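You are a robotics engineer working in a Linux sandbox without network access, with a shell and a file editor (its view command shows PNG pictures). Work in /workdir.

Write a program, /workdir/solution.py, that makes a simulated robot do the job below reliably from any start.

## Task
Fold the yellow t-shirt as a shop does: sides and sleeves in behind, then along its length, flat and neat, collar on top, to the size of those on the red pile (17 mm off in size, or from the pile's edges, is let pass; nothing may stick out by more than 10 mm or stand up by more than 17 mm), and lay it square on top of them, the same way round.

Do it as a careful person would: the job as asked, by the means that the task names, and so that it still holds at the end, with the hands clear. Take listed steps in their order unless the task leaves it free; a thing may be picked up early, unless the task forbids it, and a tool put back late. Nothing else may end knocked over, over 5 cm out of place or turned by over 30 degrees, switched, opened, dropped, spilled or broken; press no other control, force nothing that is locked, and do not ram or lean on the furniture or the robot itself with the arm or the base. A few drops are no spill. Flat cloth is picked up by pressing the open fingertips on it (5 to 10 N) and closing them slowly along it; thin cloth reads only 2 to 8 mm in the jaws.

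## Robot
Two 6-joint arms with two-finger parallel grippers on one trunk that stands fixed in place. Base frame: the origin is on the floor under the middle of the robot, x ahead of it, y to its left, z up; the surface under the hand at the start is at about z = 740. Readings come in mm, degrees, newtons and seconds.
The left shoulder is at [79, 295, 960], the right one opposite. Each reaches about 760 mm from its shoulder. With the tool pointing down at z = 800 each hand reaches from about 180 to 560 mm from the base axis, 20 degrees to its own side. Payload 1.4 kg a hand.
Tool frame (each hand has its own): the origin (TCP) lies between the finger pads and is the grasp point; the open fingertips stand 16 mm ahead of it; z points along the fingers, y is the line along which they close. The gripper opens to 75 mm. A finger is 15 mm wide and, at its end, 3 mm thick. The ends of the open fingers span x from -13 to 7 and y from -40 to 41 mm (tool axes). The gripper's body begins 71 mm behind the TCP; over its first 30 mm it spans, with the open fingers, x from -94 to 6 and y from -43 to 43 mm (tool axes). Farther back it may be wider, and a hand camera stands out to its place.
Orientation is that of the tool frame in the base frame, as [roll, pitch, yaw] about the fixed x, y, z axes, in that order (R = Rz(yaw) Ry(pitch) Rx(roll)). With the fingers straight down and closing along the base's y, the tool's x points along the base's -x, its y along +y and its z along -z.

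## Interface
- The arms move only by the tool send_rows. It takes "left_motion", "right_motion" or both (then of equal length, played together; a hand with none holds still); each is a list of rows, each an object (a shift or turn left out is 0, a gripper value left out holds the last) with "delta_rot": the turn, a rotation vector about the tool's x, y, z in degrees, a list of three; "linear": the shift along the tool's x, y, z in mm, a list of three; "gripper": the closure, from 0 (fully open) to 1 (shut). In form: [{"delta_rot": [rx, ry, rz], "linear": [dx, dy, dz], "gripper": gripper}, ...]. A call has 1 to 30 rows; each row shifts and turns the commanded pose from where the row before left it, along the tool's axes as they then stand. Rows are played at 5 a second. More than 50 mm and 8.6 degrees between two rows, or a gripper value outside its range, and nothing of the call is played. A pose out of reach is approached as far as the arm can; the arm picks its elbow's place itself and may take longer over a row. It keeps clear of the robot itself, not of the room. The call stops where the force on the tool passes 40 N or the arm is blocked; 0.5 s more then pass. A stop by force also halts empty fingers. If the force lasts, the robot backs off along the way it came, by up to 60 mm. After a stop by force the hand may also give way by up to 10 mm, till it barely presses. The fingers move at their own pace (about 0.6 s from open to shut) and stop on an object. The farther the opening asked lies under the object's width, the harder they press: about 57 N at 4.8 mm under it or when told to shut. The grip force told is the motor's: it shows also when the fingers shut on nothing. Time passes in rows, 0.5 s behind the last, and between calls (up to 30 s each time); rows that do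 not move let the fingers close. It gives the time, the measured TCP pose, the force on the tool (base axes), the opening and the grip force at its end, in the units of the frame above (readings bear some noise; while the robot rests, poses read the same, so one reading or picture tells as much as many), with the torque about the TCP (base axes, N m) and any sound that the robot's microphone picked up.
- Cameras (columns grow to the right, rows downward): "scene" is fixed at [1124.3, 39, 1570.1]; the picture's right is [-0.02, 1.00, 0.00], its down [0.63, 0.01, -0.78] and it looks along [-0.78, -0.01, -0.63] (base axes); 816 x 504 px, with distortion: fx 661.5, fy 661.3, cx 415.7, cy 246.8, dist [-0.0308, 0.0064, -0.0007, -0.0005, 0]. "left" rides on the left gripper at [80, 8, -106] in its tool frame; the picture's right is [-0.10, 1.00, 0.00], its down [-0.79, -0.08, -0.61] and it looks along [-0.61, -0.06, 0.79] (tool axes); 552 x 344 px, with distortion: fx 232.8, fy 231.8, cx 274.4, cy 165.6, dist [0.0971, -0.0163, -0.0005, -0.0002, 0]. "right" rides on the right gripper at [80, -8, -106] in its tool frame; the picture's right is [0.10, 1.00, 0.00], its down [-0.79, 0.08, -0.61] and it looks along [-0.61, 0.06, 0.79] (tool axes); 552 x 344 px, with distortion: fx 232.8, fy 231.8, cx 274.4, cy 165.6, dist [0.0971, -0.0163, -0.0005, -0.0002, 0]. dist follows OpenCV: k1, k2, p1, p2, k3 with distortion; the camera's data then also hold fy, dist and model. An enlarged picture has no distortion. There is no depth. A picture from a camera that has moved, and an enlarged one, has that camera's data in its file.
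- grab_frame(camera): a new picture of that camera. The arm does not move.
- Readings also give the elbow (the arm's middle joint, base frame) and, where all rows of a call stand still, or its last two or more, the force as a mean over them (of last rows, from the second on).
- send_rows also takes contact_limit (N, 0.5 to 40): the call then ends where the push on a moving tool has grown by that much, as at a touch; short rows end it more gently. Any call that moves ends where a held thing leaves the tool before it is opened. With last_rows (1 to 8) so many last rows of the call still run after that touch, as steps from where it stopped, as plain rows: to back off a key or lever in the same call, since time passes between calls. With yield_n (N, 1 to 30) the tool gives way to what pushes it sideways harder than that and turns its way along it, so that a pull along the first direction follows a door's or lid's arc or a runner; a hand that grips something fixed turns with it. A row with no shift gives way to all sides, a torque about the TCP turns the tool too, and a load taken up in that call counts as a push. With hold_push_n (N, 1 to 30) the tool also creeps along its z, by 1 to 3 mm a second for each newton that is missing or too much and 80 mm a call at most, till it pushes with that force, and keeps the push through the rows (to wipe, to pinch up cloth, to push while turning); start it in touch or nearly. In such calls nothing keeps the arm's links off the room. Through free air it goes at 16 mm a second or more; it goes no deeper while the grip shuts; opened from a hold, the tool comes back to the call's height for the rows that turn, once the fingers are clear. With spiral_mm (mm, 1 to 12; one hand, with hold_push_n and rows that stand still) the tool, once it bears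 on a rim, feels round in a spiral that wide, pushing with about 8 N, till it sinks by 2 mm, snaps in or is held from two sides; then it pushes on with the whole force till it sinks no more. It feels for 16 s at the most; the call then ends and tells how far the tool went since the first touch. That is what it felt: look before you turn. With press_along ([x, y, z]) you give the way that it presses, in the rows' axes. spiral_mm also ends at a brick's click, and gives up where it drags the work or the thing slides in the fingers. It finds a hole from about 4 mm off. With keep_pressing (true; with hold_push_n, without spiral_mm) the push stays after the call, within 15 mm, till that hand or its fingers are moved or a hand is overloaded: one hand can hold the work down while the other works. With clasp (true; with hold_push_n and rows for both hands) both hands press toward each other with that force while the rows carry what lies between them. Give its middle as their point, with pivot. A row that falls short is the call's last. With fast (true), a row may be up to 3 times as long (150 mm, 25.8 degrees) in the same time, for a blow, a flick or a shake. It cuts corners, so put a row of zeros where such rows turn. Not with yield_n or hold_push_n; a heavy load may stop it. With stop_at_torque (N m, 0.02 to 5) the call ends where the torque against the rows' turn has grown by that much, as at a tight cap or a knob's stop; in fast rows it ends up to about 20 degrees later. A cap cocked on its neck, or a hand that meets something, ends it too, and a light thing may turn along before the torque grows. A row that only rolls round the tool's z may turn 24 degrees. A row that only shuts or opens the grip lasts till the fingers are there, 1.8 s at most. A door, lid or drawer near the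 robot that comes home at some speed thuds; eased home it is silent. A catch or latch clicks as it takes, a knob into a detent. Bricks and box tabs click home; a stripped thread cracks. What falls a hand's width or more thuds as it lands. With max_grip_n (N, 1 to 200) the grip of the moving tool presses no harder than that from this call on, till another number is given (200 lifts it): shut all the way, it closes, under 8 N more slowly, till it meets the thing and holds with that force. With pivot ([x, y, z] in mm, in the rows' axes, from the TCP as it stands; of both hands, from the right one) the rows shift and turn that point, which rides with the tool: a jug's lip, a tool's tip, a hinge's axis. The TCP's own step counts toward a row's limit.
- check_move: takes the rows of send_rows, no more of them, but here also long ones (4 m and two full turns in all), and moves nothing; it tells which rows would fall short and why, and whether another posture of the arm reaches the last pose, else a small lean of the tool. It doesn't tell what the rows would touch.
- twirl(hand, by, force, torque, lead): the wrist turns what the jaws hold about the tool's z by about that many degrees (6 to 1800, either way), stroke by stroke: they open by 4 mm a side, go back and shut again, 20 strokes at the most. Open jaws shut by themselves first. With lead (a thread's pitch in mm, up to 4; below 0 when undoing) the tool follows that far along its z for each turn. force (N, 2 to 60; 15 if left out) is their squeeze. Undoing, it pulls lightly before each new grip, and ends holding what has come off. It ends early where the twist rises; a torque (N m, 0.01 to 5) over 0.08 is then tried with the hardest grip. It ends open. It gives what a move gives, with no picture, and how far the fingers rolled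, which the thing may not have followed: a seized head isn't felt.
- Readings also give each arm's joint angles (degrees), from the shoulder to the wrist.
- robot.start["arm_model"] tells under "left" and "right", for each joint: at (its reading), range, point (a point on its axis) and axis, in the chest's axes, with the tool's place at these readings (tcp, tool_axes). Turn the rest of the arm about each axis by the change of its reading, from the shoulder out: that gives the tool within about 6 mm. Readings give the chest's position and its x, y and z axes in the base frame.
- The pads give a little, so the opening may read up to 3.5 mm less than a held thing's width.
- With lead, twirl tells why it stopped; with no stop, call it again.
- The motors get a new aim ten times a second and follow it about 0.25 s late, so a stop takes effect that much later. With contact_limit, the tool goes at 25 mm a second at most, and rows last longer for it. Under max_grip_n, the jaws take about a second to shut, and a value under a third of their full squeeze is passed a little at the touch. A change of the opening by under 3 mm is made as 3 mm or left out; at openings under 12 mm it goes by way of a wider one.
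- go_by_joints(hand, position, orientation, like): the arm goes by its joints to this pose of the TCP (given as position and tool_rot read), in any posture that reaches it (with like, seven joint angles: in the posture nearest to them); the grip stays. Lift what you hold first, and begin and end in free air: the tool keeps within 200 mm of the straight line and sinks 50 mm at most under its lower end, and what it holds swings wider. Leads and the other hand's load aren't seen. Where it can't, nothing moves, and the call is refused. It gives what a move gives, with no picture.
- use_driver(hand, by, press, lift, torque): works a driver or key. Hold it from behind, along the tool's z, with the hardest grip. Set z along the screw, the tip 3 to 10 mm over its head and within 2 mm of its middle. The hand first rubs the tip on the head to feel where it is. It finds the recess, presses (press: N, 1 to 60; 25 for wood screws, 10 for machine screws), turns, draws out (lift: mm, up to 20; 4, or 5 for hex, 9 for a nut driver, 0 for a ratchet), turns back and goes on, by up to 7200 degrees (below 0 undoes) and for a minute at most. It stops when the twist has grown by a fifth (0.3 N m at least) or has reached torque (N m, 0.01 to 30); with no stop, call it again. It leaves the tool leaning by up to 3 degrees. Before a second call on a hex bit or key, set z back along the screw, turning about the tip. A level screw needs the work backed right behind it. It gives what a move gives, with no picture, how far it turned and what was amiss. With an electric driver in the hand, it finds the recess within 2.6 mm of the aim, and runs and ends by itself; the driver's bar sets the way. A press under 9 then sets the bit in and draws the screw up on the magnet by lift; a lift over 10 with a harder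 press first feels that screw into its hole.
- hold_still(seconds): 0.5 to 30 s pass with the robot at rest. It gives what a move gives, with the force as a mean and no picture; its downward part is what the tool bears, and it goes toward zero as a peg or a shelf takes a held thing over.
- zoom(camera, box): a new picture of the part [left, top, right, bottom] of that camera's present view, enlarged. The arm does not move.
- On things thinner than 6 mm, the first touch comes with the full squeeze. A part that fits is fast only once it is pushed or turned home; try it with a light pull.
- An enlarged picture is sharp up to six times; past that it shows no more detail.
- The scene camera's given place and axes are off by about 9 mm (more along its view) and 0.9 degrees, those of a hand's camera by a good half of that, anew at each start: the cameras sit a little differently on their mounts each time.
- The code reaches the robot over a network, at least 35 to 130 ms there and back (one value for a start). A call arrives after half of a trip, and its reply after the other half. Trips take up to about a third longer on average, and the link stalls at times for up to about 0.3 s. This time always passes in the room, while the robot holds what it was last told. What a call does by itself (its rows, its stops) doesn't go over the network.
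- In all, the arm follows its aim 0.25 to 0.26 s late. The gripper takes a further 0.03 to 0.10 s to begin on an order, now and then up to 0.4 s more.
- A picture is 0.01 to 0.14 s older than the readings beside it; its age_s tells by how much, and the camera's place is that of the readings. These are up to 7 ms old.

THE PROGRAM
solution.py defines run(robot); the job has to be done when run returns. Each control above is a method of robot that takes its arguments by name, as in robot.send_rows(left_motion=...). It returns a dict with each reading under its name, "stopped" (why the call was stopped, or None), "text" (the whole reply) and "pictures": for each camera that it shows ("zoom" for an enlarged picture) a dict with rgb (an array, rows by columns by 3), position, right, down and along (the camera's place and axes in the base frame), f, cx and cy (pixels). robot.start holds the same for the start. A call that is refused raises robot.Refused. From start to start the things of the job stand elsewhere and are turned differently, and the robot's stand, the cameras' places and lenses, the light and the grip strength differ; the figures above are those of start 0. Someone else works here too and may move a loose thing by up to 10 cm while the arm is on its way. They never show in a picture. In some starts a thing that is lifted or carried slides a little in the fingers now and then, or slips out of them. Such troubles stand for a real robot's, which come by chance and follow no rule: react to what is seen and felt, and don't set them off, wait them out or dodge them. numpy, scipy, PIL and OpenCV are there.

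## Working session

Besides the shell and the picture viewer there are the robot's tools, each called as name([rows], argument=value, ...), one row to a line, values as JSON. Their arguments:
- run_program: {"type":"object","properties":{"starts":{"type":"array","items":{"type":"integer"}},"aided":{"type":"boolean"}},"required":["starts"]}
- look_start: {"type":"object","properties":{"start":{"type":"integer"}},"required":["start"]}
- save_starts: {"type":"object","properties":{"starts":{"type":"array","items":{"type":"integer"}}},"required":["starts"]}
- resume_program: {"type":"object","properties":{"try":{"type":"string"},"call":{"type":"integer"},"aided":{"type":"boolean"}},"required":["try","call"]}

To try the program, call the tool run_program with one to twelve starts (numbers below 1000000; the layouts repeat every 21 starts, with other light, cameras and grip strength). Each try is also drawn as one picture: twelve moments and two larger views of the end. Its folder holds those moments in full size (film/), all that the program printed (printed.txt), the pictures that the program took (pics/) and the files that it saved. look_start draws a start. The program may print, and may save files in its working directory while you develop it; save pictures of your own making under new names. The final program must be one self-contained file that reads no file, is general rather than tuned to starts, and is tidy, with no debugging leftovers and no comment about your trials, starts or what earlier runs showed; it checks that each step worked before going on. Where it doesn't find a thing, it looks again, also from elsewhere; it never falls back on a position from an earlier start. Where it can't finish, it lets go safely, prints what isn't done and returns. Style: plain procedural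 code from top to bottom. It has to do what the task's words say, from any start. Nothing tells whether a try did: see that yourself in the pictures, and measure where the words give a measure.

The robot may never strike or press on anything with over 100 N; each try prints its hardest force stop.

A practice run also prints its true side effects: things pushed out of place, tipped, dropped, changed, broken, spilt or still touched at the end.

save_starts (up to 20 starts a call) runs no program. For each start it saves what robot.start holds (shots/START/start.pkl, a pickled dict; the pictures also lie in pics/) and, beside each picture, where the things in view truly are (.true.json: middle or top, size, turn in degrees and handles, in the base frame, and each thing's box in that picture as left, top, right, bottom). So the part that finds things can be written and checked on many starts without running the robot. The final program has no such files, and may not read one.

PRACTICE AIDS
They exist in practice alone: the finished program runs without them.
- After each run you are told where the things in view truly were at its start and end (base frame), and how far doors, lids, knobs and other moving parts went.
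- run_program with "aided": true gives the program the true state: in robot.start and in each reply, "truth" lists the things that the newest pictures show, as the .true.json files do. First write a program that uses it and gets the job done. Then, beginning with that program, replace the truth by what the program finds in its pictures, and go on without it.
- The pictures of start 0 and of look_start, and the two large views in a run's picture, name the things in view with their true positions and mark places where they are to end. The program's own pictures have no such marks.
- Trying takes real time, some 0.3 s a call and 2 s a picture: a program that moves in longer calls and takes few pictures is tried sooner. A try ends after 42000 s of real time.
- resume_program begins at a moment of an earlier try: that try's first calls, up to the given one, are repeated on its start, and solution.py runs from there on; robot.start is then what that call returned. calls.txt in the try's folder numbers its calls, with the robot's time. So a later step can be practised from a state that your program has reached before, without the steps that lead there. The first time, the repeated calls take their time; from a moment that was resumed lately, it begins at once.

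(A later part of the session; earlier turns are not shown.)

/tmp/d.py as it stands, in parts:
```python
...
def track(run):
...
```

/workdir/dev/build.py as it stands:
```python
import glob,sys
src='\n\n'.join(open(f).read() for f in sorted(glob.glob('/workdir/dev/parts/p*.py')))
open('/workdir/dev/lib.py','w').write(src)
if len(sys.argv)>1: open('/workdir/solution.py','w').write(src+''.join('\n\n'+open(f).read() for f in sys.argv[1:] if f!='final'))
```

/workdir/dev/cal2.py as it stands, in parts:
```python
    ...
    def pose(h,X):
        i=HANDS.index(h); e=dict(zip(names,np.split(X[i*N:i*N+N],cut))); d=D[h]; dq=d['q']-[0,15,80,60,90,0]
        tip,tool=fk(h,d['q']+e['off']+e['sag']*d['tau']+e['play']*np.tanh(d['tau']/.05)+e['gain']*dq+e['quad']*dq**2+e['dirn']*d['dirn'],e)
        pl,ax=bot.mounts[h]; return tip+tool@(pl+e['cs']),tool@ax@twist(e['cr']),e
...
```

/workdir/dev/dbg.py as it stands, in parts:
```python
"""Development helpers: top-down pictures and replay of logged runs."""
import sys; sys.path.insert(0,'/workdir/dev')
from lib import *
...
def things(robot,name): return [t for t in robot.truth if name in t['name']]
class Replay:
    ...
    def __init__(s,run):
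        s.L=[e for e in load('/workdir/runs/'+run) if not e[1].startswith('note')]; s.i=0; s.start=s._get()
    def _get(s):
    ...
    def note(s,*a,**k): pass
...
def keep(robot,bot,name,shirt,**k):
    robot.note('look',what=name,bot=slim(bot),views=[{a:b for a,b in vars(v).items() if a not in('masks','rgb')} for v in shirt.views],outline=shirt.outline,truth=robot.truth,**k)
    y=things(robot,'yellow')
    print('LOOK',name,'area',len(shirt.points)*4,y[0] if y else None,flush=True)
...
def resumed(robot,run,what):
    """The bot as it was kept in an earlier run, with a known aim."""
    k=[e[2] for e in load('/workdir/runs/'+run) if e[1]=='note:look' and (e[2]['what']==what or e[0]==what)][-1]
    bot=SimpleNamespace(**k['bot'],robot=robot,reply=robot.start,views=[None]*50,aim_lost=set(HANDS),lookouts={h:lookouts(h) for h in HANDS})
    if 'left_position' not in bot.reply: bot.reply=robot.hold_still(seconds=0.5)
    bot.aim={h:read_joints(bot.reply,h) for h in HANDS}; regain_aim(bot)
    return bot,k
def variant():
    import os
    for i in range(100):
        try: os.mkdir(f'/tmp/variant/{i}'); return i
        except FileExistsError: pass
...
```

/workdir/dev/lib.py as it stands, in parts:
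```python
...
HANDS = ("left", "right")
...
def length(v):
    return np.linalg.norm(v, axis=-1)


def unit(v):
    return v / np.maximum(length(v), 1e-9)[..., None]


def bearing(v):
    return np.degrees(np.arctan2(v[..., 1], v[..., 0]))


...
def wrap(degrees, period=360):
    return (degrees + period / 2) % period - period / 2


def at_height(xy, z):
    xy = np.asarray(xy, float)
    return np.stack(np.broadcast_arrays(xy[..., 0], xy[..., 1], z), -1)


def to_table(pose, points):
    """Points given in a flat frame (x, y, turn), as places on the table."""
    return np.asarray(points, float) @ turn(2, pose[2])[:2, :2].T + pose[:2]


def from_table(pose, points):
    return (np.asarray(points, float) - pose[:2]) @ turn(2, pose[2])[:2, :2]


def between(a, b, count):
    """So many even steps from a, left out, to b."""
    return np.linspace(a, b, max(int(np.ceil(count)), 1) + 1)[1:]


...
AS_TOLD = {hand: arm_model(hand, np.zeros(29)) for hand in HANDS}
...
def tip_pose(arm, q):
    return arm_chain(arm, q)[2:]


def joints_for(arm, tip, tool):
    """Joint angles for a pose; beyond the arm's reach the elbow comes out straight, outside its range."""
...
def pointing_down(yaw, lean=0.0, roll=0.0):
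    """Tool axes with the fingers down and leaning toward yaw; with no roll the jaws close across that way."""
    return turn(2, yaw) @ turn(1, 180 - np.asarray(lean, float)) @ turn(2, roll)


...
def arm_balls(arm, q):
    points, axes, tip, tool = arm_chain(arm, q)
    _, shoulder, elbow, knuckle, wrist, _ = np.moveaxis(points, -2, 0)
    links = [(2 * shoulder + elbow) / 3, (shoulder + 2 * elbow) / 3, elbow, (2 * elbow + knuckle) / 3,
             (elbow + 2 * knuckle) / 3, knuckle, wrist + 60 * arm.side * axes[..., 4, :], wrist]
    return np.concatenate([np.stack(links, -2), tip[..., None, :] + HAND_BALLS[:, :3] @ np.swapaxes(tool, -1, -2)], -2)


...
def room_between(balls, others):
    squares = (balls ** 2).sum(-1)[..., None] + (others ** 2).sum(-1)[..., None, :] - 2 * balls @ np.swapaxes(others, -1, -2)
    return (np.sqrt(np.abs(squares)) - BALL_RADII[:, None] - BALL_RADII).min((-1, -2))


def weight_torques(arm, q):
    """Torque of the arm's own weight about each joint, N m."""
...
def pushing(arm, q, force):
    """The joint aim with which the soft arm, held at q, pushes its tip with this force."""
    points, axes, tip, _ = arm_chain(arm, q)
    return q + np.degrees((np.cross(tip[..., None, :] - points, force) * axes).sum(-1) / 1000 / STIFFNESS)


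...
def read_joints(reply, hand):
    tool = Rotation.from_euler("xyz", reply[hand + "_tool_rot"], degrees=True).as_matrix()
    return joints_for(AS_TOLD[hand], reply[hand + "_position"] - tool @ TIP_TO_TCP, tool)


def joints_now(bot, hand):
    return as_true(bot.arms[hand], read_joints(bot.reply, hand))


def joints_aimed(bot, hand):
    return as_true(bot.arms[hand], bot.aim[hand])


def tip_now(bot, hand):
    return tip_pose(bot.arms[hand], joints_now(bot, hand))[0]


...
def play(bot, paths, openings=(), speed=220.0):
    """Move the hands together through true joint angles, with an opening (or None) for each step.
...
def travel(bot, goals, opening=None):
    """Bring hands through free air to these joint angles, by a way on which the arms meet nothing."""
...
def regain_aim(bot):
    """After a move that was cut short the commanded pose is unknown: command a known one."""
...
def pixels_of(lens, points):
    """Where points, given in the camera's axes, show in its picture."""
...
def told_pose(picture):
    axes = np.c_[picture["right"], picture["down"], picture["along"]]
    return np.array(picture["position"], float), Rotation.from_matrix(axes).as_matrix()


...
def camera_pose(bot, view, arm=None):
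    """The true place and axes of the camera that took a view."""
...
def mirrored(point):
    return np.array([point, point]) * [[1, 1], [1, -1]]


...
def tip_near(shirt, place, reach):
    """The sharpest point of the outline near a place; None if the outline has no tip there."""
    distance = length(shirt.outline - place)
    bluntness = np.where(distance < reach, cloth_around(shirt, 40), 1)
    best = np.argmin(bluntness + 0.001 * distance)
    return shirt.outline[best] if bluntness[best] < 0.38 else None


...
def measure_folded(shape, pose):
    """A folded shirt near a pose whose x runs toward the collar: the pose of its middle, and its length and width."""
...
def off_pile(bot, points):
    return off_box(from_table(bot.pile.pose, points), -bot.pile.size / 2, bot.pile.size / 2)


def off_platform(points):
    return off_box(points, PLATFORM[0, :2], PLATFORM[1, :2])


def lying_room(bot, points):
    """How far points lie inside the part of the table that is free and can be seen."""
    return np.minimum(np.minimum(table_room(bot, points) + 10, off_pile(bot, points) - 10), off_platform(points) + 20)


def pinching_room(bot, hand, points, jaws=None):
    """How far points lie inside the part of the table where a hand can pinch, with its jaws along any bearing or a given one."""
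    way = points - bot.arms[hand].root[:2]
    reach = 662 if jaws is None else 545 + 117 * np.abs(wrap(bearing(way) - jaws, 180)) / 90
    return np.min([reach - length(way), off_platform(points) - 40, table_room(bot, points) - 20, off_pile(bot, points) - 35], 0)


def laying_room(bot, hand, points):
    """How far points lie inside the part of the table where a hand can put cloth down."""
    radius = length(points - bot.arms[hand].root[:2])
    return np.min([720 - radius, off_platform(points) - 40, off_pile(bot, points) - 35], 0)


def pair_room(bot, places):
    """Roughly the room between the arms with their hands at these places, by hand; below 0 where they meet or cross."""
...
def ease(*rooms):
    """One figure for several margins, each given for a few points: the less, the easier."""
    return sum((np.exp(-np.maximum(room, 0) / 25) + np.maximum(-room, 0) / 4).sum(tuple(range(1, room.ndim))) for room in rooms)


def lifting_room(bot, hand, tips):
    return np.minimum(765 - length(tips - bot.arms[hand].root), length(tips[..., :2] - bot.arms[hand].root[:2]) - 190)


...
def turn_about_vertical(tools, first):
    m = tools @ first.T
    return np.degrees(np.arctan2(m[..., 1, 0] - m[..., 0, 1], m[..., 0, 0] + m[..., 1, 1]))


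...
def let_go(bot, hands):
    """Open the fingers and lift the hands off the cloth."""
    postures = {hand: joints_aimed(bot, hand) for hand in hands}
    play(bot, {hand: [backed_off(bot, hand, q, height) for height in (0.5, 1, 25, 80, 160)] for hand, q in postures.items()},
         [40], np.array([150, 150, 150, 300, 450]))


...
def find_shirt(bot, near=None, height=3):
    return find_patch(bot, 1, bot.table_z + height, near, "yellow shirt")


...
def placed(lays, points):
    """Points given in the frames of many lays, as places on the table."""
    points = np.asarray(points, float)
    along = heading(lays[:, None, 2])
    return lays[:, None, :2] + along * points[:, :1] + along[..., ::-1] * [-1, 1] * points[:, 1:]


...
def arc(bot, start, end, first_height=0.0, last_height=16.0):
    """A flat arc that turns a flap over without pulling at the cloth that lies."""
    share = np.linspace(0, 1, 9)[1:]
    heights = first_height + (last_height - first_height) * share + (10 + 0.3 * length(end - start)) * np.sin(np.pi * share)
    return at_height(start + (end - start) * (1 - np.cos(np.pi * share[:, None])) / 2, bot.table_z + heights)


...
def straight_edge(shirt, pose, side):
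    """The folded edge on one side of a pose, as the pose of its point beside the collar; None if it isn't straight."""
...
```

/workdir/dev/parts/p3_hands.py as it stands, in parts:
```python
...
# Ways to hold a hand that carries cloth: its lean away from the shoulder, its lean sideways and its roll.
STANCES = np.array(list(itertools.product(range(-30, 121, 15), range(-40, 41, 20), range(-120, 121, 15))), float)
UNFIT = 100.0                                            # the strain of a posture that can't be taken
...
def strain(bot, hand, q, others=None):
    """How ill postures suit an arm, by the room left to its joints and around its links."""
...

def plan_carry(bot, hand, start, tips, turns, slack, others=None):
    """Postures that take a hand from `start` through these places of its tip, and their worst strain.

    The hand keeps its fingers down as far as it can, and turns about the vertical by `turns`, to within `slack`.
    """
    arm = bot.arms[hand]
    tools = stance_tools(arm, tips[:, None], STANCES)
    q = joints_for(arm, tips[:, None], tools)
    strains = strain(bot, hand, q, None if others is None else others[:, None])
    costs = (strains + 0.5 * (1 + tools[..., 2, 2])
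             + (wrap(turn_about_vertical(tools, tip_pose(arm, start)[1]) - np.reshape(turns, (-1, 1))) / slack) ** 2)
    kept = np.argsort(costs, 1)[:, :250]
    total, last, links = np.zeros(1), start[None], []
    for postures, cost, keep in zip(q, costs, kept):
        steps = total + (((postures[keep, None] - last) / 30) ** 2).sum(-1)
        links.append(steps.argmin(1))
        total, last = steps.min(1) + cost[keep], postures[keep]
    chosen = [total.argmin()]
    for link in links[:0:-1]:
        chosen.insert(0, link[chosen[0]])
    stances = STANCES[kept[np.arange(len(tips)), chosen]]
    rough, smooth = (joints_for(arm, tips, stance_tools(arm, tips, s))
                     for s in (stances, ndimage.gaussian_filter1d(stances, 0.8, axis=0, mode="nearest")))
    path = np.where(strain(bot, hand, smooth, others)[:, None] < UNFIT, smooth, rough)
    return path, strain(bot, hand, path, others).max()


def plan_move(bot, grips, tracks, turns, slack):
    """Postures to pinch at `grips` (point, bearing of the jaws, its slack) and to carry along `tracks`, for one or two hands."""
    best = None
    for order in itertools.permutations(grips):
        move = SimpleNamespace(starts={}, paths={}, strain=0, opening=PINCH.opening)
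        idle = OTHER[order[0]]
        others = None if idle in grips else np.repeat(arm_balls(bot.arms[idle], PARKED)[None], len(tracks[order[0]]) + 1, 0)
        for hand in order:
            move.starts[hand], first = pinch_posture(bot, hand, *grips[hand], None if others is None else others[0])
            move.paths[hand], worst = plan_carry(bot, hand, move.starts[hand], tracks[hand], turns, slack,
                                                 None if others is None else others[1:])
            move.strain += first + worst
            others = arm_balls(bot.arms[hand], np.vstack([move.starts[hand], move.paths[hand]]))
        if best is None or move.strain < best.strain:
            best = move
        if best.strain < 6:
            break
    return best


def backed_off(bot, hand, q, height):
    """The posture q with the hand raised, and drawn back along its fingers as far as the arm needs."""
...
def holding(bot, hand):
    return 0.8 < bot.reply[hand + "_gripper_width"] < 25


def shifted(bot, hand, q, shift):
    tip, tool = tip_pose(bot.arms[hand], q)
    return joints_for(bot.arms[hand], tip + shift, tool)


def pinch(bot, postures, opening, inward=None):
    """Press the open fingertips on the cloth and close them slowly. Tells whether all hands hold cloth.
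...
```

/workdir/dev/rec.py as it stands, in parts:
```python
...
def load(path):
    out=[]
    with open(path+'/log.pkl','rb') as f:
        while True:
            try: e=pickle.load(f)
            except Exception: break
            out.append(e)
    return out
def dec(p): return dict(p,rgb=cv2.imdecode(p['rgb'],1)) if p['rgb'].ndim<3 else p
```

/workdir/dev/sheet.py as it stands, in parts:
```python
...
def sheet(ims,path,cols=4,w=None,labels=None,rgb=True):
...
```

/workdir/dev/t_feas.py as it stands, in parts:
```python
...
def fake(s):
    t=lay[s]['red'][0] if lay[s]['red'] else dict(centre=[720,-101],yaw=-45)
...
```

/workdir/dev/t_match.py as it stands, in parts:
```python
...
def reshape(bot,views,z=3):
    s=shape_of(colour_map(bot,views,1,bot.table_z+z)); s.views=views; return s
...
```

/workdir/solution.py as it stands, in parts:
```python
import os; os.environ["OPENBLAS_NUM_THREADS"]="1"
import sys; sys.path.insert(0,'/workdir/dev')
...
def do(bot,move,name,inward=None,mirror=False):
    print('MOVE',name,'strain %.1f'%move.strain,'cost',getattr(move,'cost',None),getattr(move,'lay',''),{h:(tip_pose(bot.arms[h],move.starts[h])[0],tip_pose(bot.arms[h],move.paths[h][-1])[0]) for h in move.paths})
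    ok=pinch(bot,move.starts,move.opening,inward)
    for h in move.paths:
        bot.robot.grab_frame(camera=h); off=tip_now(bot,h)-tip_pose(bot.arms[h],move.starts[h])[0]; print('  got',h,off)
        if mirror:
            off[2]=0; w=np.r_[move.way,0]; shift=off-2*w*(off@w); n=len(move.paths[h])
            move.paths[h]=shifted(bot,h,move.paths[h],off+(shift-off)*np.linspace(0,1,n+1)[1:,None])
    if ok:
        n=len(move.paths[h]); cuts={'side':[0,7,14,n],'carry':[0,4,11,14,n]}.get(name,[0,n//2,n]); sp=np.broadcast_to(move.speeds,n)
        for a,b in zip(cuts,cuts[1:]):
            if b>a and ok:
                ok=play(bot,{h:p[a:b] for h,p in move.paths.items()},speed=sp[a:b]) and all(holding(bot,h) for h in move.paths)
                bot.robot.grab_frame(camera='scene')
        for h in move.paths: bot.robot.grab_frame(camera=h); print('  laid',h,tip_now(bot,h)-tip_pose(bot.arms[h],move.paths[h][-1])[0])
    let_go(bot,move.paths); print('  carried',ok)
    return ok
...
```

```bash
cd /workdir/dev; python3 - <<'E'
import re
p='parts/p3_hands.py'; s=open(p).read()
s=s.replace("range(-40, 41, 20), range(-120, 121, 15)","range(-60, 61, 20), range(-120, 121, 15)")
s=s.replace('''def plan_carry(bot, hand, start, tips, turns, slack, others=None):
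    """Postures that take a hand from `start` through these places of its tip, and their worst strain.

    The hand keeps its fingers down as far as it can, and turns about the vertical by `turns`, to within `slack`.
    """''','''def plan_carry(bot, hand, start, tips, turns, slack, fingers, others=None):
    """Postures that take a hand from `start` through these places of its tip, and their worst strain.

    The hand turns about the vertical by `turns`, to within `slack`. It points along the vectors `fingers`
    as far as it can; the longer they are, the more that counts.
    """''')
s=s.replace("costs = (strains + 0.5 * (1 + tools[..., 2, 2])","costs = (strains - (tools[..., 2] * np.reshape(fingers, (-1, 1, 3))).sum(-1)")
s=s.replace("def plan_move(bot, grips, tracks, turns, slack):","def plan_move(bot, grips, tracks, turns, slack, fingers=(0, 0, -0.5)):")
s=s.replace("tracks[hand], turns, slack,\n","tracks[hand], turns, slack, fingers,\n")
open(p,'w').write(s)
E
python3 build.py
cat >> dbg.py <<'E'
def peek(bot,point,half=110,camera='scene',tag=''):
    """A zoomed picture round a point."""
    v=SimpleNamespace(camera=camera,nudge=np.zeros(3))
    if camera=='scene':
        if not hasattr(bot,'scene_pic'): bot.scene_pic=bot.robot.grab_frame(camera='scene')['pictures']['scene']
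        v.told=told_pose(bot.scene_pic); lens=bot.scene_pic; W,H=816,504
    else:
        v.q=read_joints(bot.reply,camera); v.torques=weight_torques(AS_TOLD[camera],v.q); lens=bot.lenses[camera]; W,H=552,344
    C,A=camera_pose(bot,v); p=np.r_[point[:2],point[2] if len(point)>2 else bot.table_z+15]
    c=pixels_of(lens,(p-C)@A); r=lens['f']*half/length(p-C)*np.array([1,H/W]); c=np.clip(c,r,[W,H]-r)
    try: bot.robot.zoom(camera=camera,box=np.clip(np.r_[c-r,c+r],0,[W,H,W,H]).astype(int).tolist()); bot.robot.note('peek',tag=tag)
    except Exception as e: print('peek',e)
def look(bot,name,near,height=3,**k):
    s=find_shirt(bot,near,height); keep(bot.robot,bot,name,s,**k); return s
E
cat > peeks.py <<'E'
"""peeks.py cols width run... : all peek pictures"""
from dbg import *
ims=[];lab=[]
for spec in sys.argv[3:]:
    r,*pick=spec.split(':',1); L=load('/workdir/runs/'+(r if 'start' in r else r.replace('_','_start',1))); got=[]
    for e,f in zip(L,L[1:]):
        if f[1]=='note:peek' and 'zoom' in e[3].get('pictures',{}): got.append((dec(e[3]['pictures']['zoom'])['rgb'],f"{r} {f[2]['tag']}"))
    if pick: got=[g for g in got if any(p in g[1] for p in pick[0].split(','))]
    ims+=[g[0] for g in got]; lab+=[g[1] for g in got]
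sheet(ims,'/workdir/view/b.png',int(sys.argv[1]),int(sys.argv[2]),labels=lab)
E
cat > ex.py <<'E'
"""Experimental operations."""
from dbg import *
def pull(bot,grips,ends,last=16.,lean=0.,weight=4.,slack=35):
    tracks=[arc(bot,g[0],e,0,last) for g,e in zip(grips,ends)]; way=unit(np.mean([e-g[0] for g,e in zip(grips,ends)],0)); n=len(tracks[0])
    a=np.radians(lean)*np.linspace(0,1,n+1)[1:]; f=np.c_[-np.sin(a)[:,None]*way,-np.cos(a)]*np.linspace(0.5,weight,n)[:,None]
    moves=[plan_move(bot,{h:g+(slack,) for h,g in zip(hs,grips)},dict(zip(hs,tracks)),np.zeros(n),25,f) for hs in itertools.permutations(HANDS,len(grips))]
    m=min(moves,key=lambda m:m.strain); m.way=way; m.speeds=220
    for h in m.paths:
        t0,T0=tip_pose(bot.arms[h],m.starts[h]); t1,T1=tip_pose(bot.arms[h],m.paths[h][-1])
        print('  plan',h,'strain %.1f'%m.strain,t0,'jaws %.0f'%wrap(bearing(T0[:,1])-bearing(way),180),'->',t1,'back lean %.0f side %.0f'%(np.degrees(np.arctan2(-T1[:2,2]@way,-T1[2,2])),np.degrees(np.arcsin(np.cross(way,T1[:2,2])))))
    return m
def fold_over(bot,m,opening,comb=0,comb_z=12,tag='',gap=30):
    assert m.strain<UNFIT
    ok=pinch(bot,m.starts,opening); w=np.r_[m.way,0]
    for h in m.paths:
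        off=tip_now(bot,h)-tip_pose(bot.arms[h],m.starts[h])[0]; print('  got',h,off,bot.reply[h+'_gripper_width'])
        off[2]=0; shift=off-2*w*(off@w); n=len(m.paths[h])
        m.paths[h]=shifted(bot,h,m.paths[h],off+(shift-off)*np.linspace(0,1,n+1)[1:,None])
        bot.robot.grab_frame(camera=h)
    ok=ok and play(bot,m.paths,speed=m.speeds) and all(holding(bot,h) for h in m.paths)
    for h in m.paths:
        print('  laid',h,tip_now(bot,h)-tip_pose(bot.arms[h],m.paths[h][-1])[0]); peek(bot,tip_now(bot,h),90,tag=f'{tag} held {h}'); bot.robot.grab_frame(camera=h)
    paths={}
    for h in m.paths:
        q=joints_aimed(bot,h); dz=np.array([0,0,bot.table_z+comb_z-tip_now(bot,h)[2]])*(comb>0)
        qs=[shifted(bot,h,q,s) for s in (0.5*w,w+dz*0.5,w*comb/2+dz,w*comb+dz)]
        paths[h]=qs+[backed_off(bot,h,qs[-1],z) for z in (25,80,160)]
    play(bot,paths,[gap],np.array([150,150,130,130,150,300,450]))
    print('  ok',ok); return ok
def corner_grip(shirt,place,inset,reach=40):
    tip=tip_near(shirt,place,reach)
    if tip is None: tip=shirt.outline[length(shirt.outline-place).argmin()]
    inward=unit(shirt.points[length(shirt.points-tip)<35].mean(0)-tip)
    return tip+inset*inward,bearing(inward)
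def edge_grip(shirt,place,inset):
    tip=shirt.outline[length(shirt.outline-place).argmin()]; inward=unit(shirt.points[length(shirt.points-tip)<30].mean(0)-tip)
    return tip+inset*inward,bearing(inward)
E
cat > x4.py <<'E'
import os; os.environ["OPENBLAS_NUM_THREADS"]="1"
import sys; sys.path.insert(0,'/workdir/dev')
from ex import *
@guarded
def run(robot):
    v=variant(); print('variant',v)
    bot,k=resumed(robot,'010_start12',190)
    shirt=look(bot,'before',k['outline']); pose=np.array([509.3,-182.3,263.7])
    edge=straight_edge(shirt,pose,1); line=np.r_[to_table(edge,[0,-188]),edge[2]]
    opening,inset,comb,lean,across=[(26,11,35,0,0),(26,11,0,60,0),(26,11,35,0,90),(20,7,0,0,0)][v]
    grips=[edge_grip(shirt,to_table(pose,[-149,-222]),inset),corner_grip(shirt,to_table(pose,[-430,-155]),inset+5)]
    grips=[(g,b+across) for g,b in grips]
    ends=[to_table(line,from_table(line,g[0])*[1,-1]+[0,-2]) for g in grips]
    m=pull(bot,grips,ends,18,lean)
    fold_over(bot,m,opening,comb,13,'side')
    look(bot,f'side {opening} comb{comb} lean{lean} across{across}',shirt.outline,7,marks=[g[0] for g in grips]+ends)
    for e in ends: peek(bot,e,90,tag='after')
E
cp x4.py ../solution.py; rm -rf /tmp/variant; mkdir /tmp/variant
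```

```text
(no output)
```

resume_program(try="010_start12", call=190, aided=true)

```text
start 12: the program ran to its end; ended at 241 s after 29 calls; force stops 0; side effects: none; picture: runs/011_start12/film.png
truly, at the start (base frame, mm): yellow t-shirt middle [482.0, -128.0, 772.0], its own corners (two of the hem, then the upper outer ends) [[419.0, -145.0, 741.0], [457.0, -141.0, 741.0], [537.0, -208.0, 741.0], [408.0, -70.0, 741.0]], the middle of its top edge [578.0, -111.0, 741.0], 23% lying open; folded red t-shirt middle [466.0, -403.0, 771.0], turned -81.0 degrees; folded red t-shirt middle [466.0, -394.0, 750.0], turned -84.0 degrees
truly, at the end (base frame, mm): yellow t-shirt middle [536.0, 25.0, 748.0], its own corners (two of the hem, then the upper outer ends) [[539.0, 233.0, 748.0], [600.0, 218.0, 746.0], [497.0, -93.0, 752.0], [537.0, -53.0, 772.0]], the middle of its top edge [503.0, -170.0, 742.0], 51% lying open; folded red t-shirt middle [466.0, -403.0, 771.0], turned -81.0 degrees
```

```bash
cd /workdir; cut -c1-260 runs/011_start12/printed.txt; dev/py dev/peeks.py 4 480 011_12; dev/py dev/show.py 011 cols=2 size=520 res=0.8; python3 -c "
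import cv2,numpy as np
a=cv2.imread('view/a.png');b=cv2.imread('view/b.png');W=max(a.shape[1],b.shape[1])
cv2.imwrite('view/c.png',np.vstack([np.pad(x,((0,0),(0,W-x.shape[1]),(0,0))) for x in(a,b)]))"
```

```text
wall start 23:09:04
variant 0
  #1 go_by_joints t=214.5 real=2/2 L [297.3, 75.0, 964.1] F[-1.2, 0.9, -0.2] w75.0 R [479.0, -96.9, 1088.6] F[-1.7, 0.3, -0.4] w74.5 
  #2 go_by_joints t=215.2 real=2/4 L [297.4, 74.9, 964.2] F[-1.1, -0.6, -0.5] w75.0 R [478.8, -96.7, 1089.1] F[0.5, -0.2, 0.7] w74.5 
  #3 send_rows t=218.8 real=7/12 L [415.3, 136.0, 1136.9] F[-0.5, 2.5, -3.4] w75.0 R [479.9, -96.4, 1085.4] F[1.0, 0.1, 0.3] w74.5 
  #7 send_rows t=223.1 real=8/24 L [288.8, 146.4, 1100.4] F[2.2, 0.9, 1.1] w75.0 R [481.7, -162.0, 1226.5] F[-4.1, -2.8, -5.8] w74.5 
LOOK before area 115360 {'name': 'yellow t-shirt', 'centre': [507.0, 23.0, 745.0], 'corners': [[598.0, -181.0, 746.0], [653.0, 235.0, 753.0], [402.0, 264.0, 744.0], [334.0, -92.0, 745.0]], 'top_z': 769.0, 'own_corners': [[402.0, 264.0, 744.0], [608.0, 211.0, 7
  plan right strain 0.7 [314.5 -11.5 740.7] jaws -10 -> [557.  -48.5 757.5] back lean -12 side 9
  plan left strain 0.7 [416.  246.6 740.7] jaws -44 -> [537.  228.1 757.5] back lean -15 side -0
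  #10 send_rows t=226.1 real=6/32 L [413.0, 247.3, 889.5] F[-3.9, 0.9, -0.5] w26.7 R [308.3, 7.1, 899.6] F[1.3, 0.4, 0.3] w26.0 
  #11 send_rows t=229.1 real=70/103 L [414.2, 244.7, 757.7] F[0.6, 0.4, 7.7] w2.9 R [306.2, 6.3, 767.5] F[1.0, 0.1, 7.7] w2.1 
  got right [ 2.6 -2.2  1.6] 2.1
  got left [-0.2 -0.3  0.4] 2.9
  #14 send_rows t=231.8 real=60/169 L [534.1, 229.2, 776.9] F[-6.5, -0.2, 1.2] w1.9 R [549.6, -35.0, 783.3] F[-7.3, -4.9, 1.8] w2.1 
  laid right [1.2 2.3 0.5]
  laid left [-0.4  1.   2.4]
  #20 send_rows t=234.3 real=38/227 L [559.1, 226.8, 929.1] F[-5.3, 1.6, -2.6] w29.8 R [548.1, -62.5, 950.6] F[-8.6, -5.1, -1.6] w30.2 
  ok True
  #21 send_rows t=237.5 real=7/234 L [414.8, 135.3, 1138.1] F[1.2, -0.1, 0.9] w74.5 R [481.6, -98.1, 1085.8] F[8.1, 0.2, 2.5] w74.8 
  #25 send_rows t=240.9 real=7/245 L [467.9, 175.3, 1224.1] F[-2.4, 1.6, -4.3] w74.5 R [387.5, -131.3, 1131.1] F[3.0, 2.5, 3.4] w74.8 
LOOK side 26 comb35 lean0 across0 area 74616 {'name': 'yellow t-shirt', 'centre': [536.0, 25.0, 748.0], 'corners': [[594.0, -174.0, 746.0], [644.0, 241.0, 752.0], [476.0, 262.0, 747.0], [425.0, -149.0, 743.0]], 'top_z': 782.0, 'own_corners': [[539.0, 233.0, 74
cpu 4.160490076 23:13:14
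                                                                                                                                                                                                                                                                    
```

View /workdir/view/c.png

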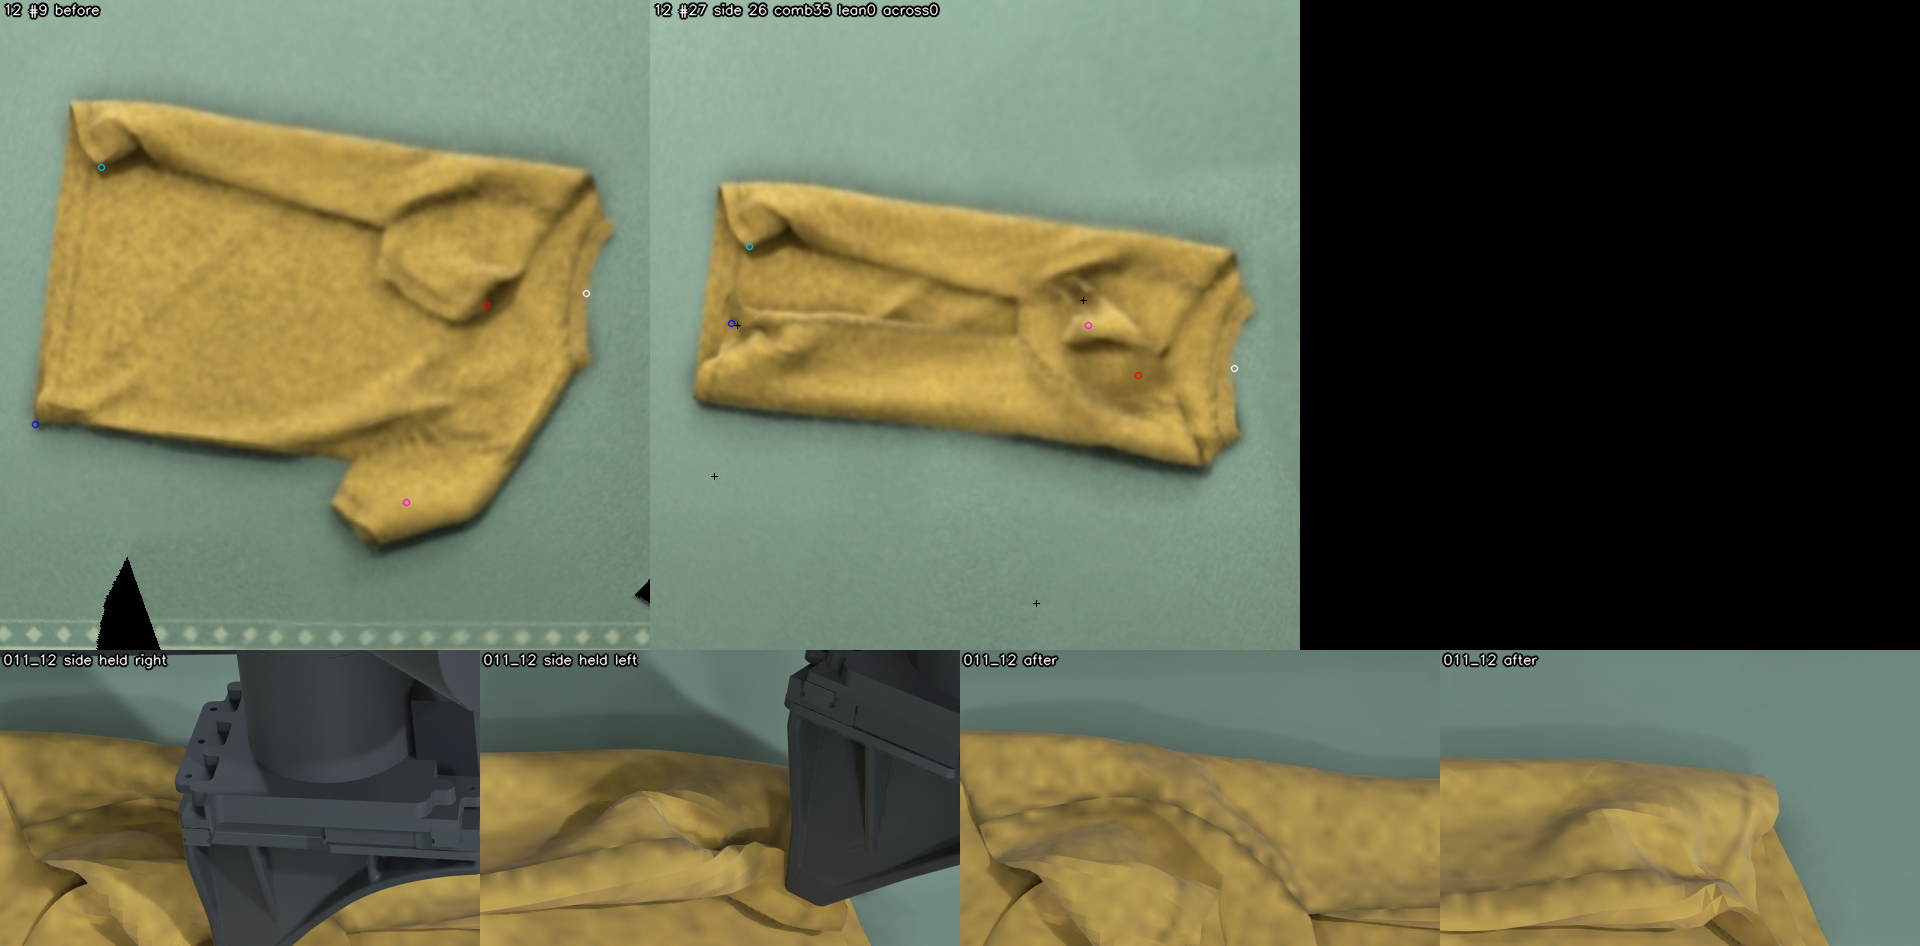

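```bash
cd /workdir/dev; cat > t_pose.py <<'E'
from t_feas import *
def pair_cost(bot,poses,starts,ends):
    a,b=placed(poses,starts),placed(poses,ends); out=[]
    for hands in (HANDS,HANDS[::-1]):
        c=0
        for i,h in enumerate(hands): c=c+ease(pinching_room(bot,h,a[:,i]),laying_room(bot,h,b[:,i]))
        for p in (a,b): c=c+ease(pair_room(bot,dict(zip(hands,np.moveaxis(p,1,0)))))
        out.append(c)
    return np.min(out,0)
def lay_cost(bot,poses,side):
    g=SIDE_GRIPS*[1,side]; d=unit(g[0]-g[1]); n=np.array([-d[1],d[0]])*side
    a,t=placed(poses,g-LOOP*n),placed(poses,g-(LOOP+450)*n); out=[]
    for hands in (HANDS,HANDS[::-1]):
        c=ease(off_platform(t)-25)
        for i,h in enumerate(hands): c=c+ease(laying_room(bot,h,a[:,i]),lifting_room(bot,h,at_height(t[:,i],1215))+10)
        for p in (a,t): c=c+ease(pair_room(bot,dict(zip(hands,np.moveaxis(p,1,0)))))
        out.append(c)
    return np.min(out,0)
for s in range(21):
    bot=fake(s); P=np.mgrid[0:900:20,-700:800:20,0:360:7.5].reshape(3,-1).T
    pts=np.vstack([mirrored(p) for p in HALF_SHIRT[[2,5,8]]]); room=lying_room(bot,placed(P,pts)); P=P[room.min(1)>-30]; room=room[room.min(1)>-30]
    G=np.array([[-145,212],[-419,144.]]); E=G*[1,-1]+[0,190]
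    L=pair_cost(bot,P,mirrored([-40,76]),mirrored([-410,76])); H=pair_cost(bot,P,mirrored([-415,76]),mirrored([-40,76]))
    S={k:pair_cost(bot,P,G*[1,k],E*[1,k]) for k in(1,-1)}; Y={k:lay_cost(bot,P,k) for k in(1,-1)}
    base=ease(room); print(s,end=' ')
    for name,c in dict(sides=base+np.minimum(Y[1]+S[-1],Y[-1]+S[1]),collar=base+L+np.minimum(Y[1]+S[-1],Y[-1]+S[1]),hem=base+H+np.minimum(Y[1]+S[-1],Y[-1]+S[1])).items():
        for far in ((0,1) if name=='collar' else (0,)):
            cc=c+(1000*((np.abs(wrap(P[:,2]))<90)!=far) if name=='collar' else 0); i=cc.argmin(); print(f'{name}{far} {cc[i]:.1f} {P[i]}',end=' | ')
    print()
E
./py t_pose.py
```

```text
0 sides0 1.1 [540. 440.  90.] | collar0 16.2 [260.  -40.  217.5] | collar1 25.0 [580.  260.   52.5] | hem0 12.5 [600. 260.  45.] | 
1 sides0 0.8 [ 460.  -140.   247.5] | collar0 11.7 [380.  220.  127.5] | collar1 13.0 [640.  120.    7.5] | hem0 6.3 [540. 260.  60.] | 
2 sides0 0.9 [540. 400.  90.] | collar0 16.4 [260.  -40.  217.5] | collar1 13.8 [640.  120.    7.5] | hem0 9.9 [660. 200.  15.] | 
3 sides0 1.5 [460.   20.  112.5] | collar0 28.1 [ 420. -320.  240.] | collar1 43.2 [680. -60.  30.] | hem0 36.1 [ 620. -360.  315.] | 
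4 sides0 1.1 [540. 380.  90.] | collar0 16.4 [300. 120. 150.] | collar1 25.4 [680.  100.    7.5] | hem0 20.9 [540.  300.   67.5] | 
5 sides0 0.7 [ 500. -200.  255.] | collar0 11.5 [380.  220.  127.5] | collar1 12.9 [640.  120.    7.5] | hem0 6.3 [ 540. -260.  300.] | 
6 sides0 1.1 [540. 400.  90.] | collar0 15.3 [320.  140.  142.5] | collar1 25.7 [680.  100.    7.5] | hem0 22.8 [520. 300.  75.] | 
7 sides0 0.8 [520.  320.   97.5] | collar0 11.9 [380.  220.  127.5] | collar1 13.1 [640.  120.    7.5] | hem0 6.4 [540. 260.  60.] | 
8 sides0 1.1 [540. 380.  90.] | collar0 23.2 [300.  140.  157.5] | collar1 28.6 [680.  120.    7.5] | hem0 22.9 [700.  140.    7.5] | 
9 sides0 0.8 [520.  320.   97.5] | collar0 12.6 [260.  -60.  217.5] | collar1 13.0 [640.  120.    7.5] | hem0 6.5 [540. 260.  60.] | 
10 sides0 0.8 [540. 380.  90.] | collar0 13.2 [380.  220.  127.5] | collar1 13.3 [640.  120.    7.5] | hem0 9.6 [500.  300.   67.5] | 
11 sides0 1.4 [560. 420.  60.] | collar0 28.3 [300. -20. 225.] | collar1 32.6 [660.  20. 330.] | hem0 22.1 [600. 320.  45.] | 
12 sides0 0.7 [520.  300.   97.5] | collar0 11.6 [380.  220.  127.5] | collar1 13.7 [640.  120.    7.5] | hem0 6.5 [540. 260.  60.] | 
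13 sides0 1.4 [460.   20.  112.5] | collar0 28.7 [ 420. -320.  240.] | collar1 43.5 [680. -60.  30.] | hem0 34.1 [ 600. -380.  315.] | 
14 sides0 7.4 [560. 460.  90.] | collar0 51.9 [440. 360. 120.] | collar1 76.3 [540. 520.  60.] | hem0 54.8 [460.  400.  112.5] | 
15 sides0 1.1 [540. 380.  90.] | collar0 20.9 [420. 280. 120.] | collar1 26.1 [680.  100.    7.5] | hem0 21.3 [540.  300.   67.5] | 
16 sides0 6.7 [600. 420.  45.] | collar0 32.6 [420. 320. 120.] | collar1 52.3 [600.  360.   52.5] | hem0 39.3 [620. 380.  45.] | 
17 sides0 3.1 [580.  520.   52.5] | collar0 33.4 [440. 300. 120.] | collar1 61.1 [500.  480.   67.5] | hem0 39.3 [420. 320. 120.] | 
18 sides0 0.9 [ 500. -200.  255.] | collar0 12.7 [380.  220.  127.5] | collar1 26.2 [680.  100.    7.5] | hem0 17.7 [540.  260.   67.5] | 
19 sides0 1.4 [460.   20.  112.5] | collar0 28.4 [ 420. -320.  240.] | collar1 43.1 [680. -60.  30.] | hem0 33.8 [ 600. -380.  315.] | 
20 sides0 1.8 [540.  280.   97.5] | collar0 23.8 [320. 140. 150.] | collar1 42.1 [560.  220.   82.5] | hem0 29.3 [580. 220.  75.] | 
```

```bash
cd /workdir/dev; cat >> ex.py <<'E'
def plan_slide(bot,start,end,points,z,across=None,hands_ok=HANDS):
    """Press on `points` (frame of the pose) and move the pose from start to end."""
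    swing=wrap(end[2]-start[2]); n=int(max(length(end[:2]-start[:2])/35,abs(swing)/9,2))+1
    poses=np.linspace(start,np.r_[end[:2],start[2]+swing],n+1); tracks=np.moveaxis(placed(poses,points),1,0)
    yaws=np.arange(0,360,15.); leans=np.arange(-30,51,2.5); best=None
    def options(hand,track):
        tips=at_height(track[None,:,None],z+7*np.abs(np.sin(np.radians(leans))))
        q=joints_for(bot.arms[hand],tips,pointing_down(yaws[:,None,None]+poses[None,:,None,2],leans))
        c=strain(bot,hand,q)+0.5*(leans/40)**2+0.3*(q[...,5]/90)**2
        pick=np.round(ndimage.gaussian_filter1d(c.argmin(2).astype(float),1,axis=1,mode='nearest')).astype(int)
        q=np.take_along_axis(q,pick[...,None,None],2)[:,:,0]; c=np.take_along_axis(c,pick[...,None],2)[...,0].max(1)
        if across is not None: c=c+(wrap(yaws+90-across,180)/50)**2
        return [(c[i],q[i]) for i in np.argsort(c)[:6]]
    for hands in itertools.permutations(hands_ok,len(points)):
        for combo in itertools.product(*[options(h,t) for h,t in zip(hands,tracks)]):
            cost=sum(c for c,_ in combo)
            if len(hands)==2:
                gap=room_between(*[arm_balls(bot.arms[h],q) for h,(_,q) in zip(hands,combo)]).min(); cost+=3*np.exp(-max(gap,0)/15)+UNFIT*(gap<7)
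            if best is None or cost<best.strain: best=SimpleNamespace(strain=cost,paths={h:q for h,(_,q) in zip(hands,combo)})
    return best
def slide(bot,m,force=3.,opening=75,mu=0.5,tag=''):
    print('  slide strain',m.strain); assert m.strain<UNFIT
    travel(bot,{h:backed_off(bot,h,m.paths[h][0],130) if h in m.paths else PARKED for h in HANDS},opening); regain_aim(bot)
    paths={}
    for h,q in m.paths.items():
        arm=bot.arms[h]; tips=tip_pose(arm,q)[0]; way=unit(np.gradient(tips*[1,1,0],axis=0))
        paths[h]=[backed_off(bot,h,q[0],40),backed_off(bot,h,q[0],12),pushing(arm,q[0],[0,0,-force])]+[pushing(arm,p,w*mu*force+[0,0,-force]) for p,w in zip(q[1:],way[1:])]
    n=len(paths[h]); play(bot,paths,speed=np.r_[260,130,130,[200]*(n-3)])
    for h,q in m.paths.items():
        T=tip_pose(bot.arms[h],joints_now(bot,h))[1]
        print('  slid',h,tip_now(bot,h)-tip_pose(bot.arms[h],q[-1])[0],'way',way[-1],'twist',turn_about_vertical(T,tip_pose(bot.arms[h],q[-1])[1]),bot.reply[h+'_force']); bot.robot.grab_frame(camera=h)
    play(bot,{h:[backed_off(bot,h,joints_now(bot,h),z) for z in (1,30,90,160)] for h in m.paths},speed=np.array([200,200,400,450]))
def climb(bot,grip,jaws,track,turns,opening,tag=''):
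    moves=[plan_move(bot,{h:(grip,jaws,35)},{h:track},turns,8) for h in HANDS]; m=min(moves,key=lambda m:m.strain); h,=m.paths
    print('  climb',h,m.strain); assert m.strain<UNFIT
    ok=pinch(bot,m.starts,opening); off=tip_now(bot,h)-tip_pose(bot.arms[h],m.starts[h])[0]; print('  got',off,bot.reply[h+'_gripper_width']); bot.robot.grab_frame(camera=h)
    path=shifted(bot,h,m.paths[h],off*[1,1,0]); n=len(path)
    for a,b in zip([0,n//2,3*n//4],[n//2,3*n//4,n]):
        play(bot,{h:path[a:b]},speed=200); peek(bot,tip_now(bot,h)+[40,80,-30],230,tag=f'{tag} climb {b}')
    print('  laid',tip_now(bot,h)-tip_pose(bot.arms[h],path[-1])[0],bot.reply[h+'_gripper_width']); bot.robot.grab_frame(camera=h)
    let_go(bot,m.paths)
def box_of(pose,size): return to_table(pose,np.array(size)/2*[[1,1],[1,-1],[-1,-1],[-1,1],[1,1]])
E
cat > x4.py <<'E'
import os; os.environ["OPENBLAS_NUM_THREADS"]="1"
import sys; sys.path.insert(0,'/workdir/dev')
from ex import *
@guarded
def run(robot):
    v=variant(); print('variant',v)
    bot,k=resumed(robot,'010_start12',190); pile=bot.pile
    shirt=look(bot,'before',k['outline']); pose=np.array([509.3,-182.3,263.7])
    edge=straight_edge(shirt,pose,1); line=np.r_[to_table(edge,[0,-192]),edge[2]]
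    grips=[corner_grip(shirt,to_table(pose,[-189,-201]),14),corner_grip(shirt,to_table(pose,[-430,-155]),14)]
    ends=[to_table(line,from_table(line,g[0])*[1,-1]+[0,-4]) for g in grips]
    fold_over(bot,pull(bot,grips,ends,18,45),24,35,13,'side')
    shirt=look(bot,'side',shirt.outline,7,marks=[g[0] for g in grips]+ends)
    strip,size=measure_folded(shirt,np.r_[to_table(pose,[-215,0]),pose[2]]); print('STRIP',strip,size); peek(bot,strip[:2],260,tag='strip')
    goal=np.array([465.,-40,220])
    slide(bot,plan_slide(bot,strip,goal,[[135,0],[-135,0]],bot.table_z+6,90))
    shirt=look(bot,'slid',box_of(goal,size),7,lines=[box_of(goal,size)])
    strip,size=measure_folded(shirt,goal); print('STRIP',strip,size); peek(bot,strip[:2],260,tag='slid')
    top=np.r_[to_table(strip,[size[0]/2,0]),strip[2]]; F=FOLDED[0]+5
    grips=[corner_grip(shirt,to_table(top,[-20,y]),16,25) for y in (size[1]/2,-size[1]/2)]
    ends=[to_table(top,from_table(top,g[0])*[-1,1]+[-2*F+4,0]) for g in grips]
    fold_over(bot,pull(bot,grips,ends,22,45),26,30,18,'length')
    guess=np.r_[to_table(top,[-333,0]),top[2]+180]
    shirt=look(bot,'length',box_of(guess,FOLDED),12,marks=[g[0] for g in grips]+ends,lines=[box_of(guess,FOLDED)])
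    pack,size=measure_folded(shirt,guess); print('PACK',pack,size); peek(bot,pack[:2],170,tag='pack')
    grip,jaws=corner_grip(shirt,to_table(pack,-size/2),20,30); own=from_table(pack,grip)
    way=unit(pile.pose[:2]-grip); end=pile.pose[:2]+length(own)*way
    xy=np.vstack([grip,between(grip,end,length(end-grip)/35)]); z=np.interp(off_pile(bot,xy),[-20,0,50,130],[pile.top+22,pile.top+25,pile.top+25,bot.table_z+22])
    z[-3:]=pile.top+np.array([22,18,14]); z[0]=bot.table_z+15
    climb(bot,grip,jaws,at_height(xy,z),np.zeros(len(xy)),36)
    box=box_of(pile.pose,pile.size); shirt=look(bot,'on pile',box,52,lines=[box],marks=[end]); peek(bot,np.r_[pile.pose[:2],790],170,tag='on pile')
    centre,wh,ang=cv2.minAreaRect(shirt.outline.astype('f4')); guess=np.r_[centre,bearing(way)-bearing(own)]; guess[2]+=wrap(ang-guess[2],90)
    print('ON',guess,wh,things(robot,'red'))
    slide(bot,plan_slide(bot,guess,pile.pose,[[0,0]],pile.top+12),2.)
    shirt=look(bot,'turned',box,55,lines=[box]); peek(bot,np.r_[pile.pose[:2],790],170,tag='turned')
    print('END',things(robot,'red')); pack,size=measure_folded(shirt,pile.pose); print('PLACED',from_table(pile.pose,pack[:2]),pack[2]-pile.pose[2],size)
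E
cat > t_x4.py <<'E'
from ex import *
from t_feas import fake,blob
bot=fake(12); t=time.time()
m=plan_slide(bot,np.array([540,28,263.]),np.array([465.,-40,220]),[[135,0],[-135,0]],746,90); print(m.strain,m.paths,time.time()-t)
top=np.r_[to_table(np.array([465.,-40,220]),[215,0]),220]
g=[(to_table(top,[-32,y]),220.+45*np.sign(y)) for y in (80,-80)]; pull(bot,g,[to_table(top,[-418,y]) for y in(80,-80)],22,45)
m=plan_slide(bot,bot.pile.pose+[0,0,30],bot.pile.pose,[[0,0]],794); print(m.strain,m.paths)
E
./py t_x4.py; cp x4.py ../solution.py; rm -rf /tmp/variant; mkdir /tmp/variant
```

```text
1.2044231625257709 {'right': array([[ 24.1,  64.9,  53.5,  56.5,  81.5, -58.5],
       [ 25.4,  57.1,  69. ,  48.9,  84.3, -48.8],
       [ 26.8,  51.9,  79.4,  44.8,  86.9, -38.9],
       [ 27.8,  46.2,  90.4,  39.1,  87.5, -29.3],
       [ 29.1,  41.4,  99.4,  34.5,  88.3, -19.4],
       [ 30.7,  37.3, 106.9,  30.8,  89.2,  -9.3]]), 'left': array([[ 16.6,  64.9,  53.1,  55.7, 106.4,  68.7],
       [ 19. ,  65.3,  52.5,  52.9, 107.8,  62. ],
       [ 21.6,  65.4,  52.8,  49.3, 108.8,  55.3],
       [ 24.3,  65.1,  53.8,  44.9, 109.3,  48.7],
       [ 26.4,  67.1,  50. ,  44.6, 107.4,  42.1],
       [ 29.2,  66.7,  51.6,  39.8, 107. ,  35.9]])} 0.07845473289489746
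  plan right strain 2.1 [ 376.2 -218.9  741.2] jaws 45 -> [671.9  29.2 762. ] back lean -59 side -10
  plan left strain 2.1 [273.4 -96.3 742.4] jaws -45 -> [569.1 151.8 762. ] back lean 9 side -23
0.13570974798503205 {'right': array([[-13.8,  42.9,  83.9,  45.9,  89. ,  -7.7],
       [-14.2,  42.9,  83.8,  45.8,  89.9,  -0.7],
       [-14.6,  42.9,  83.8,  45.8,  90.8,   6.4],
       [-15. ,  42.8,  84. ,  46. ,  91.8,  13.4],
       [-15.3,  42.7,  84.2,  46.1,  92.6,  20.5]])}
```

resume_program(try="010_start12", call=190, aided=true)

```text
start 12: the program ran to its end; ended at 312 s after 97 calls; force stops 1, the hardest at 40 N; side effects: none; picture: runs/012_start12/film.png
truly, at the start (base frame, mm): yellow t-shirt middle [482.0, -128.0, 772.0], its own corners (two of the hem, then the upper outer ends) [[419.0, -145.0, 741.0], [457.0, -141.0, 741.0], [537.0, -208.0, 741.0], [408.0, -70.0, 741.0]], the middle of its top edge [578.0, -111.0, 741.0], 23% lying open; folded red t-shirt middle [466.0, -403.0, 771.0], turned -81.0 degrees; folded red t-shirt middle [466.0, -394.0, 750.0], turned -84.0 degrees
truly, at the end (base frame, mm): yellow t-shirt middle [441.0, -396.0, 786.0], its own corners (two of the hem, then the upper outer ends) [[476.0, -347.0, 778.0], [482.0, -390.0, 787.0], [473.0, -337.0, 785.0], [395.0, -315.0, 750.0]], the middle of its top edge [528.0, -313.0, 759.0], 29% lying open; folded red t-shirt middle [447.0, -470.0, 771.0], turned -78.0 degrees
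```

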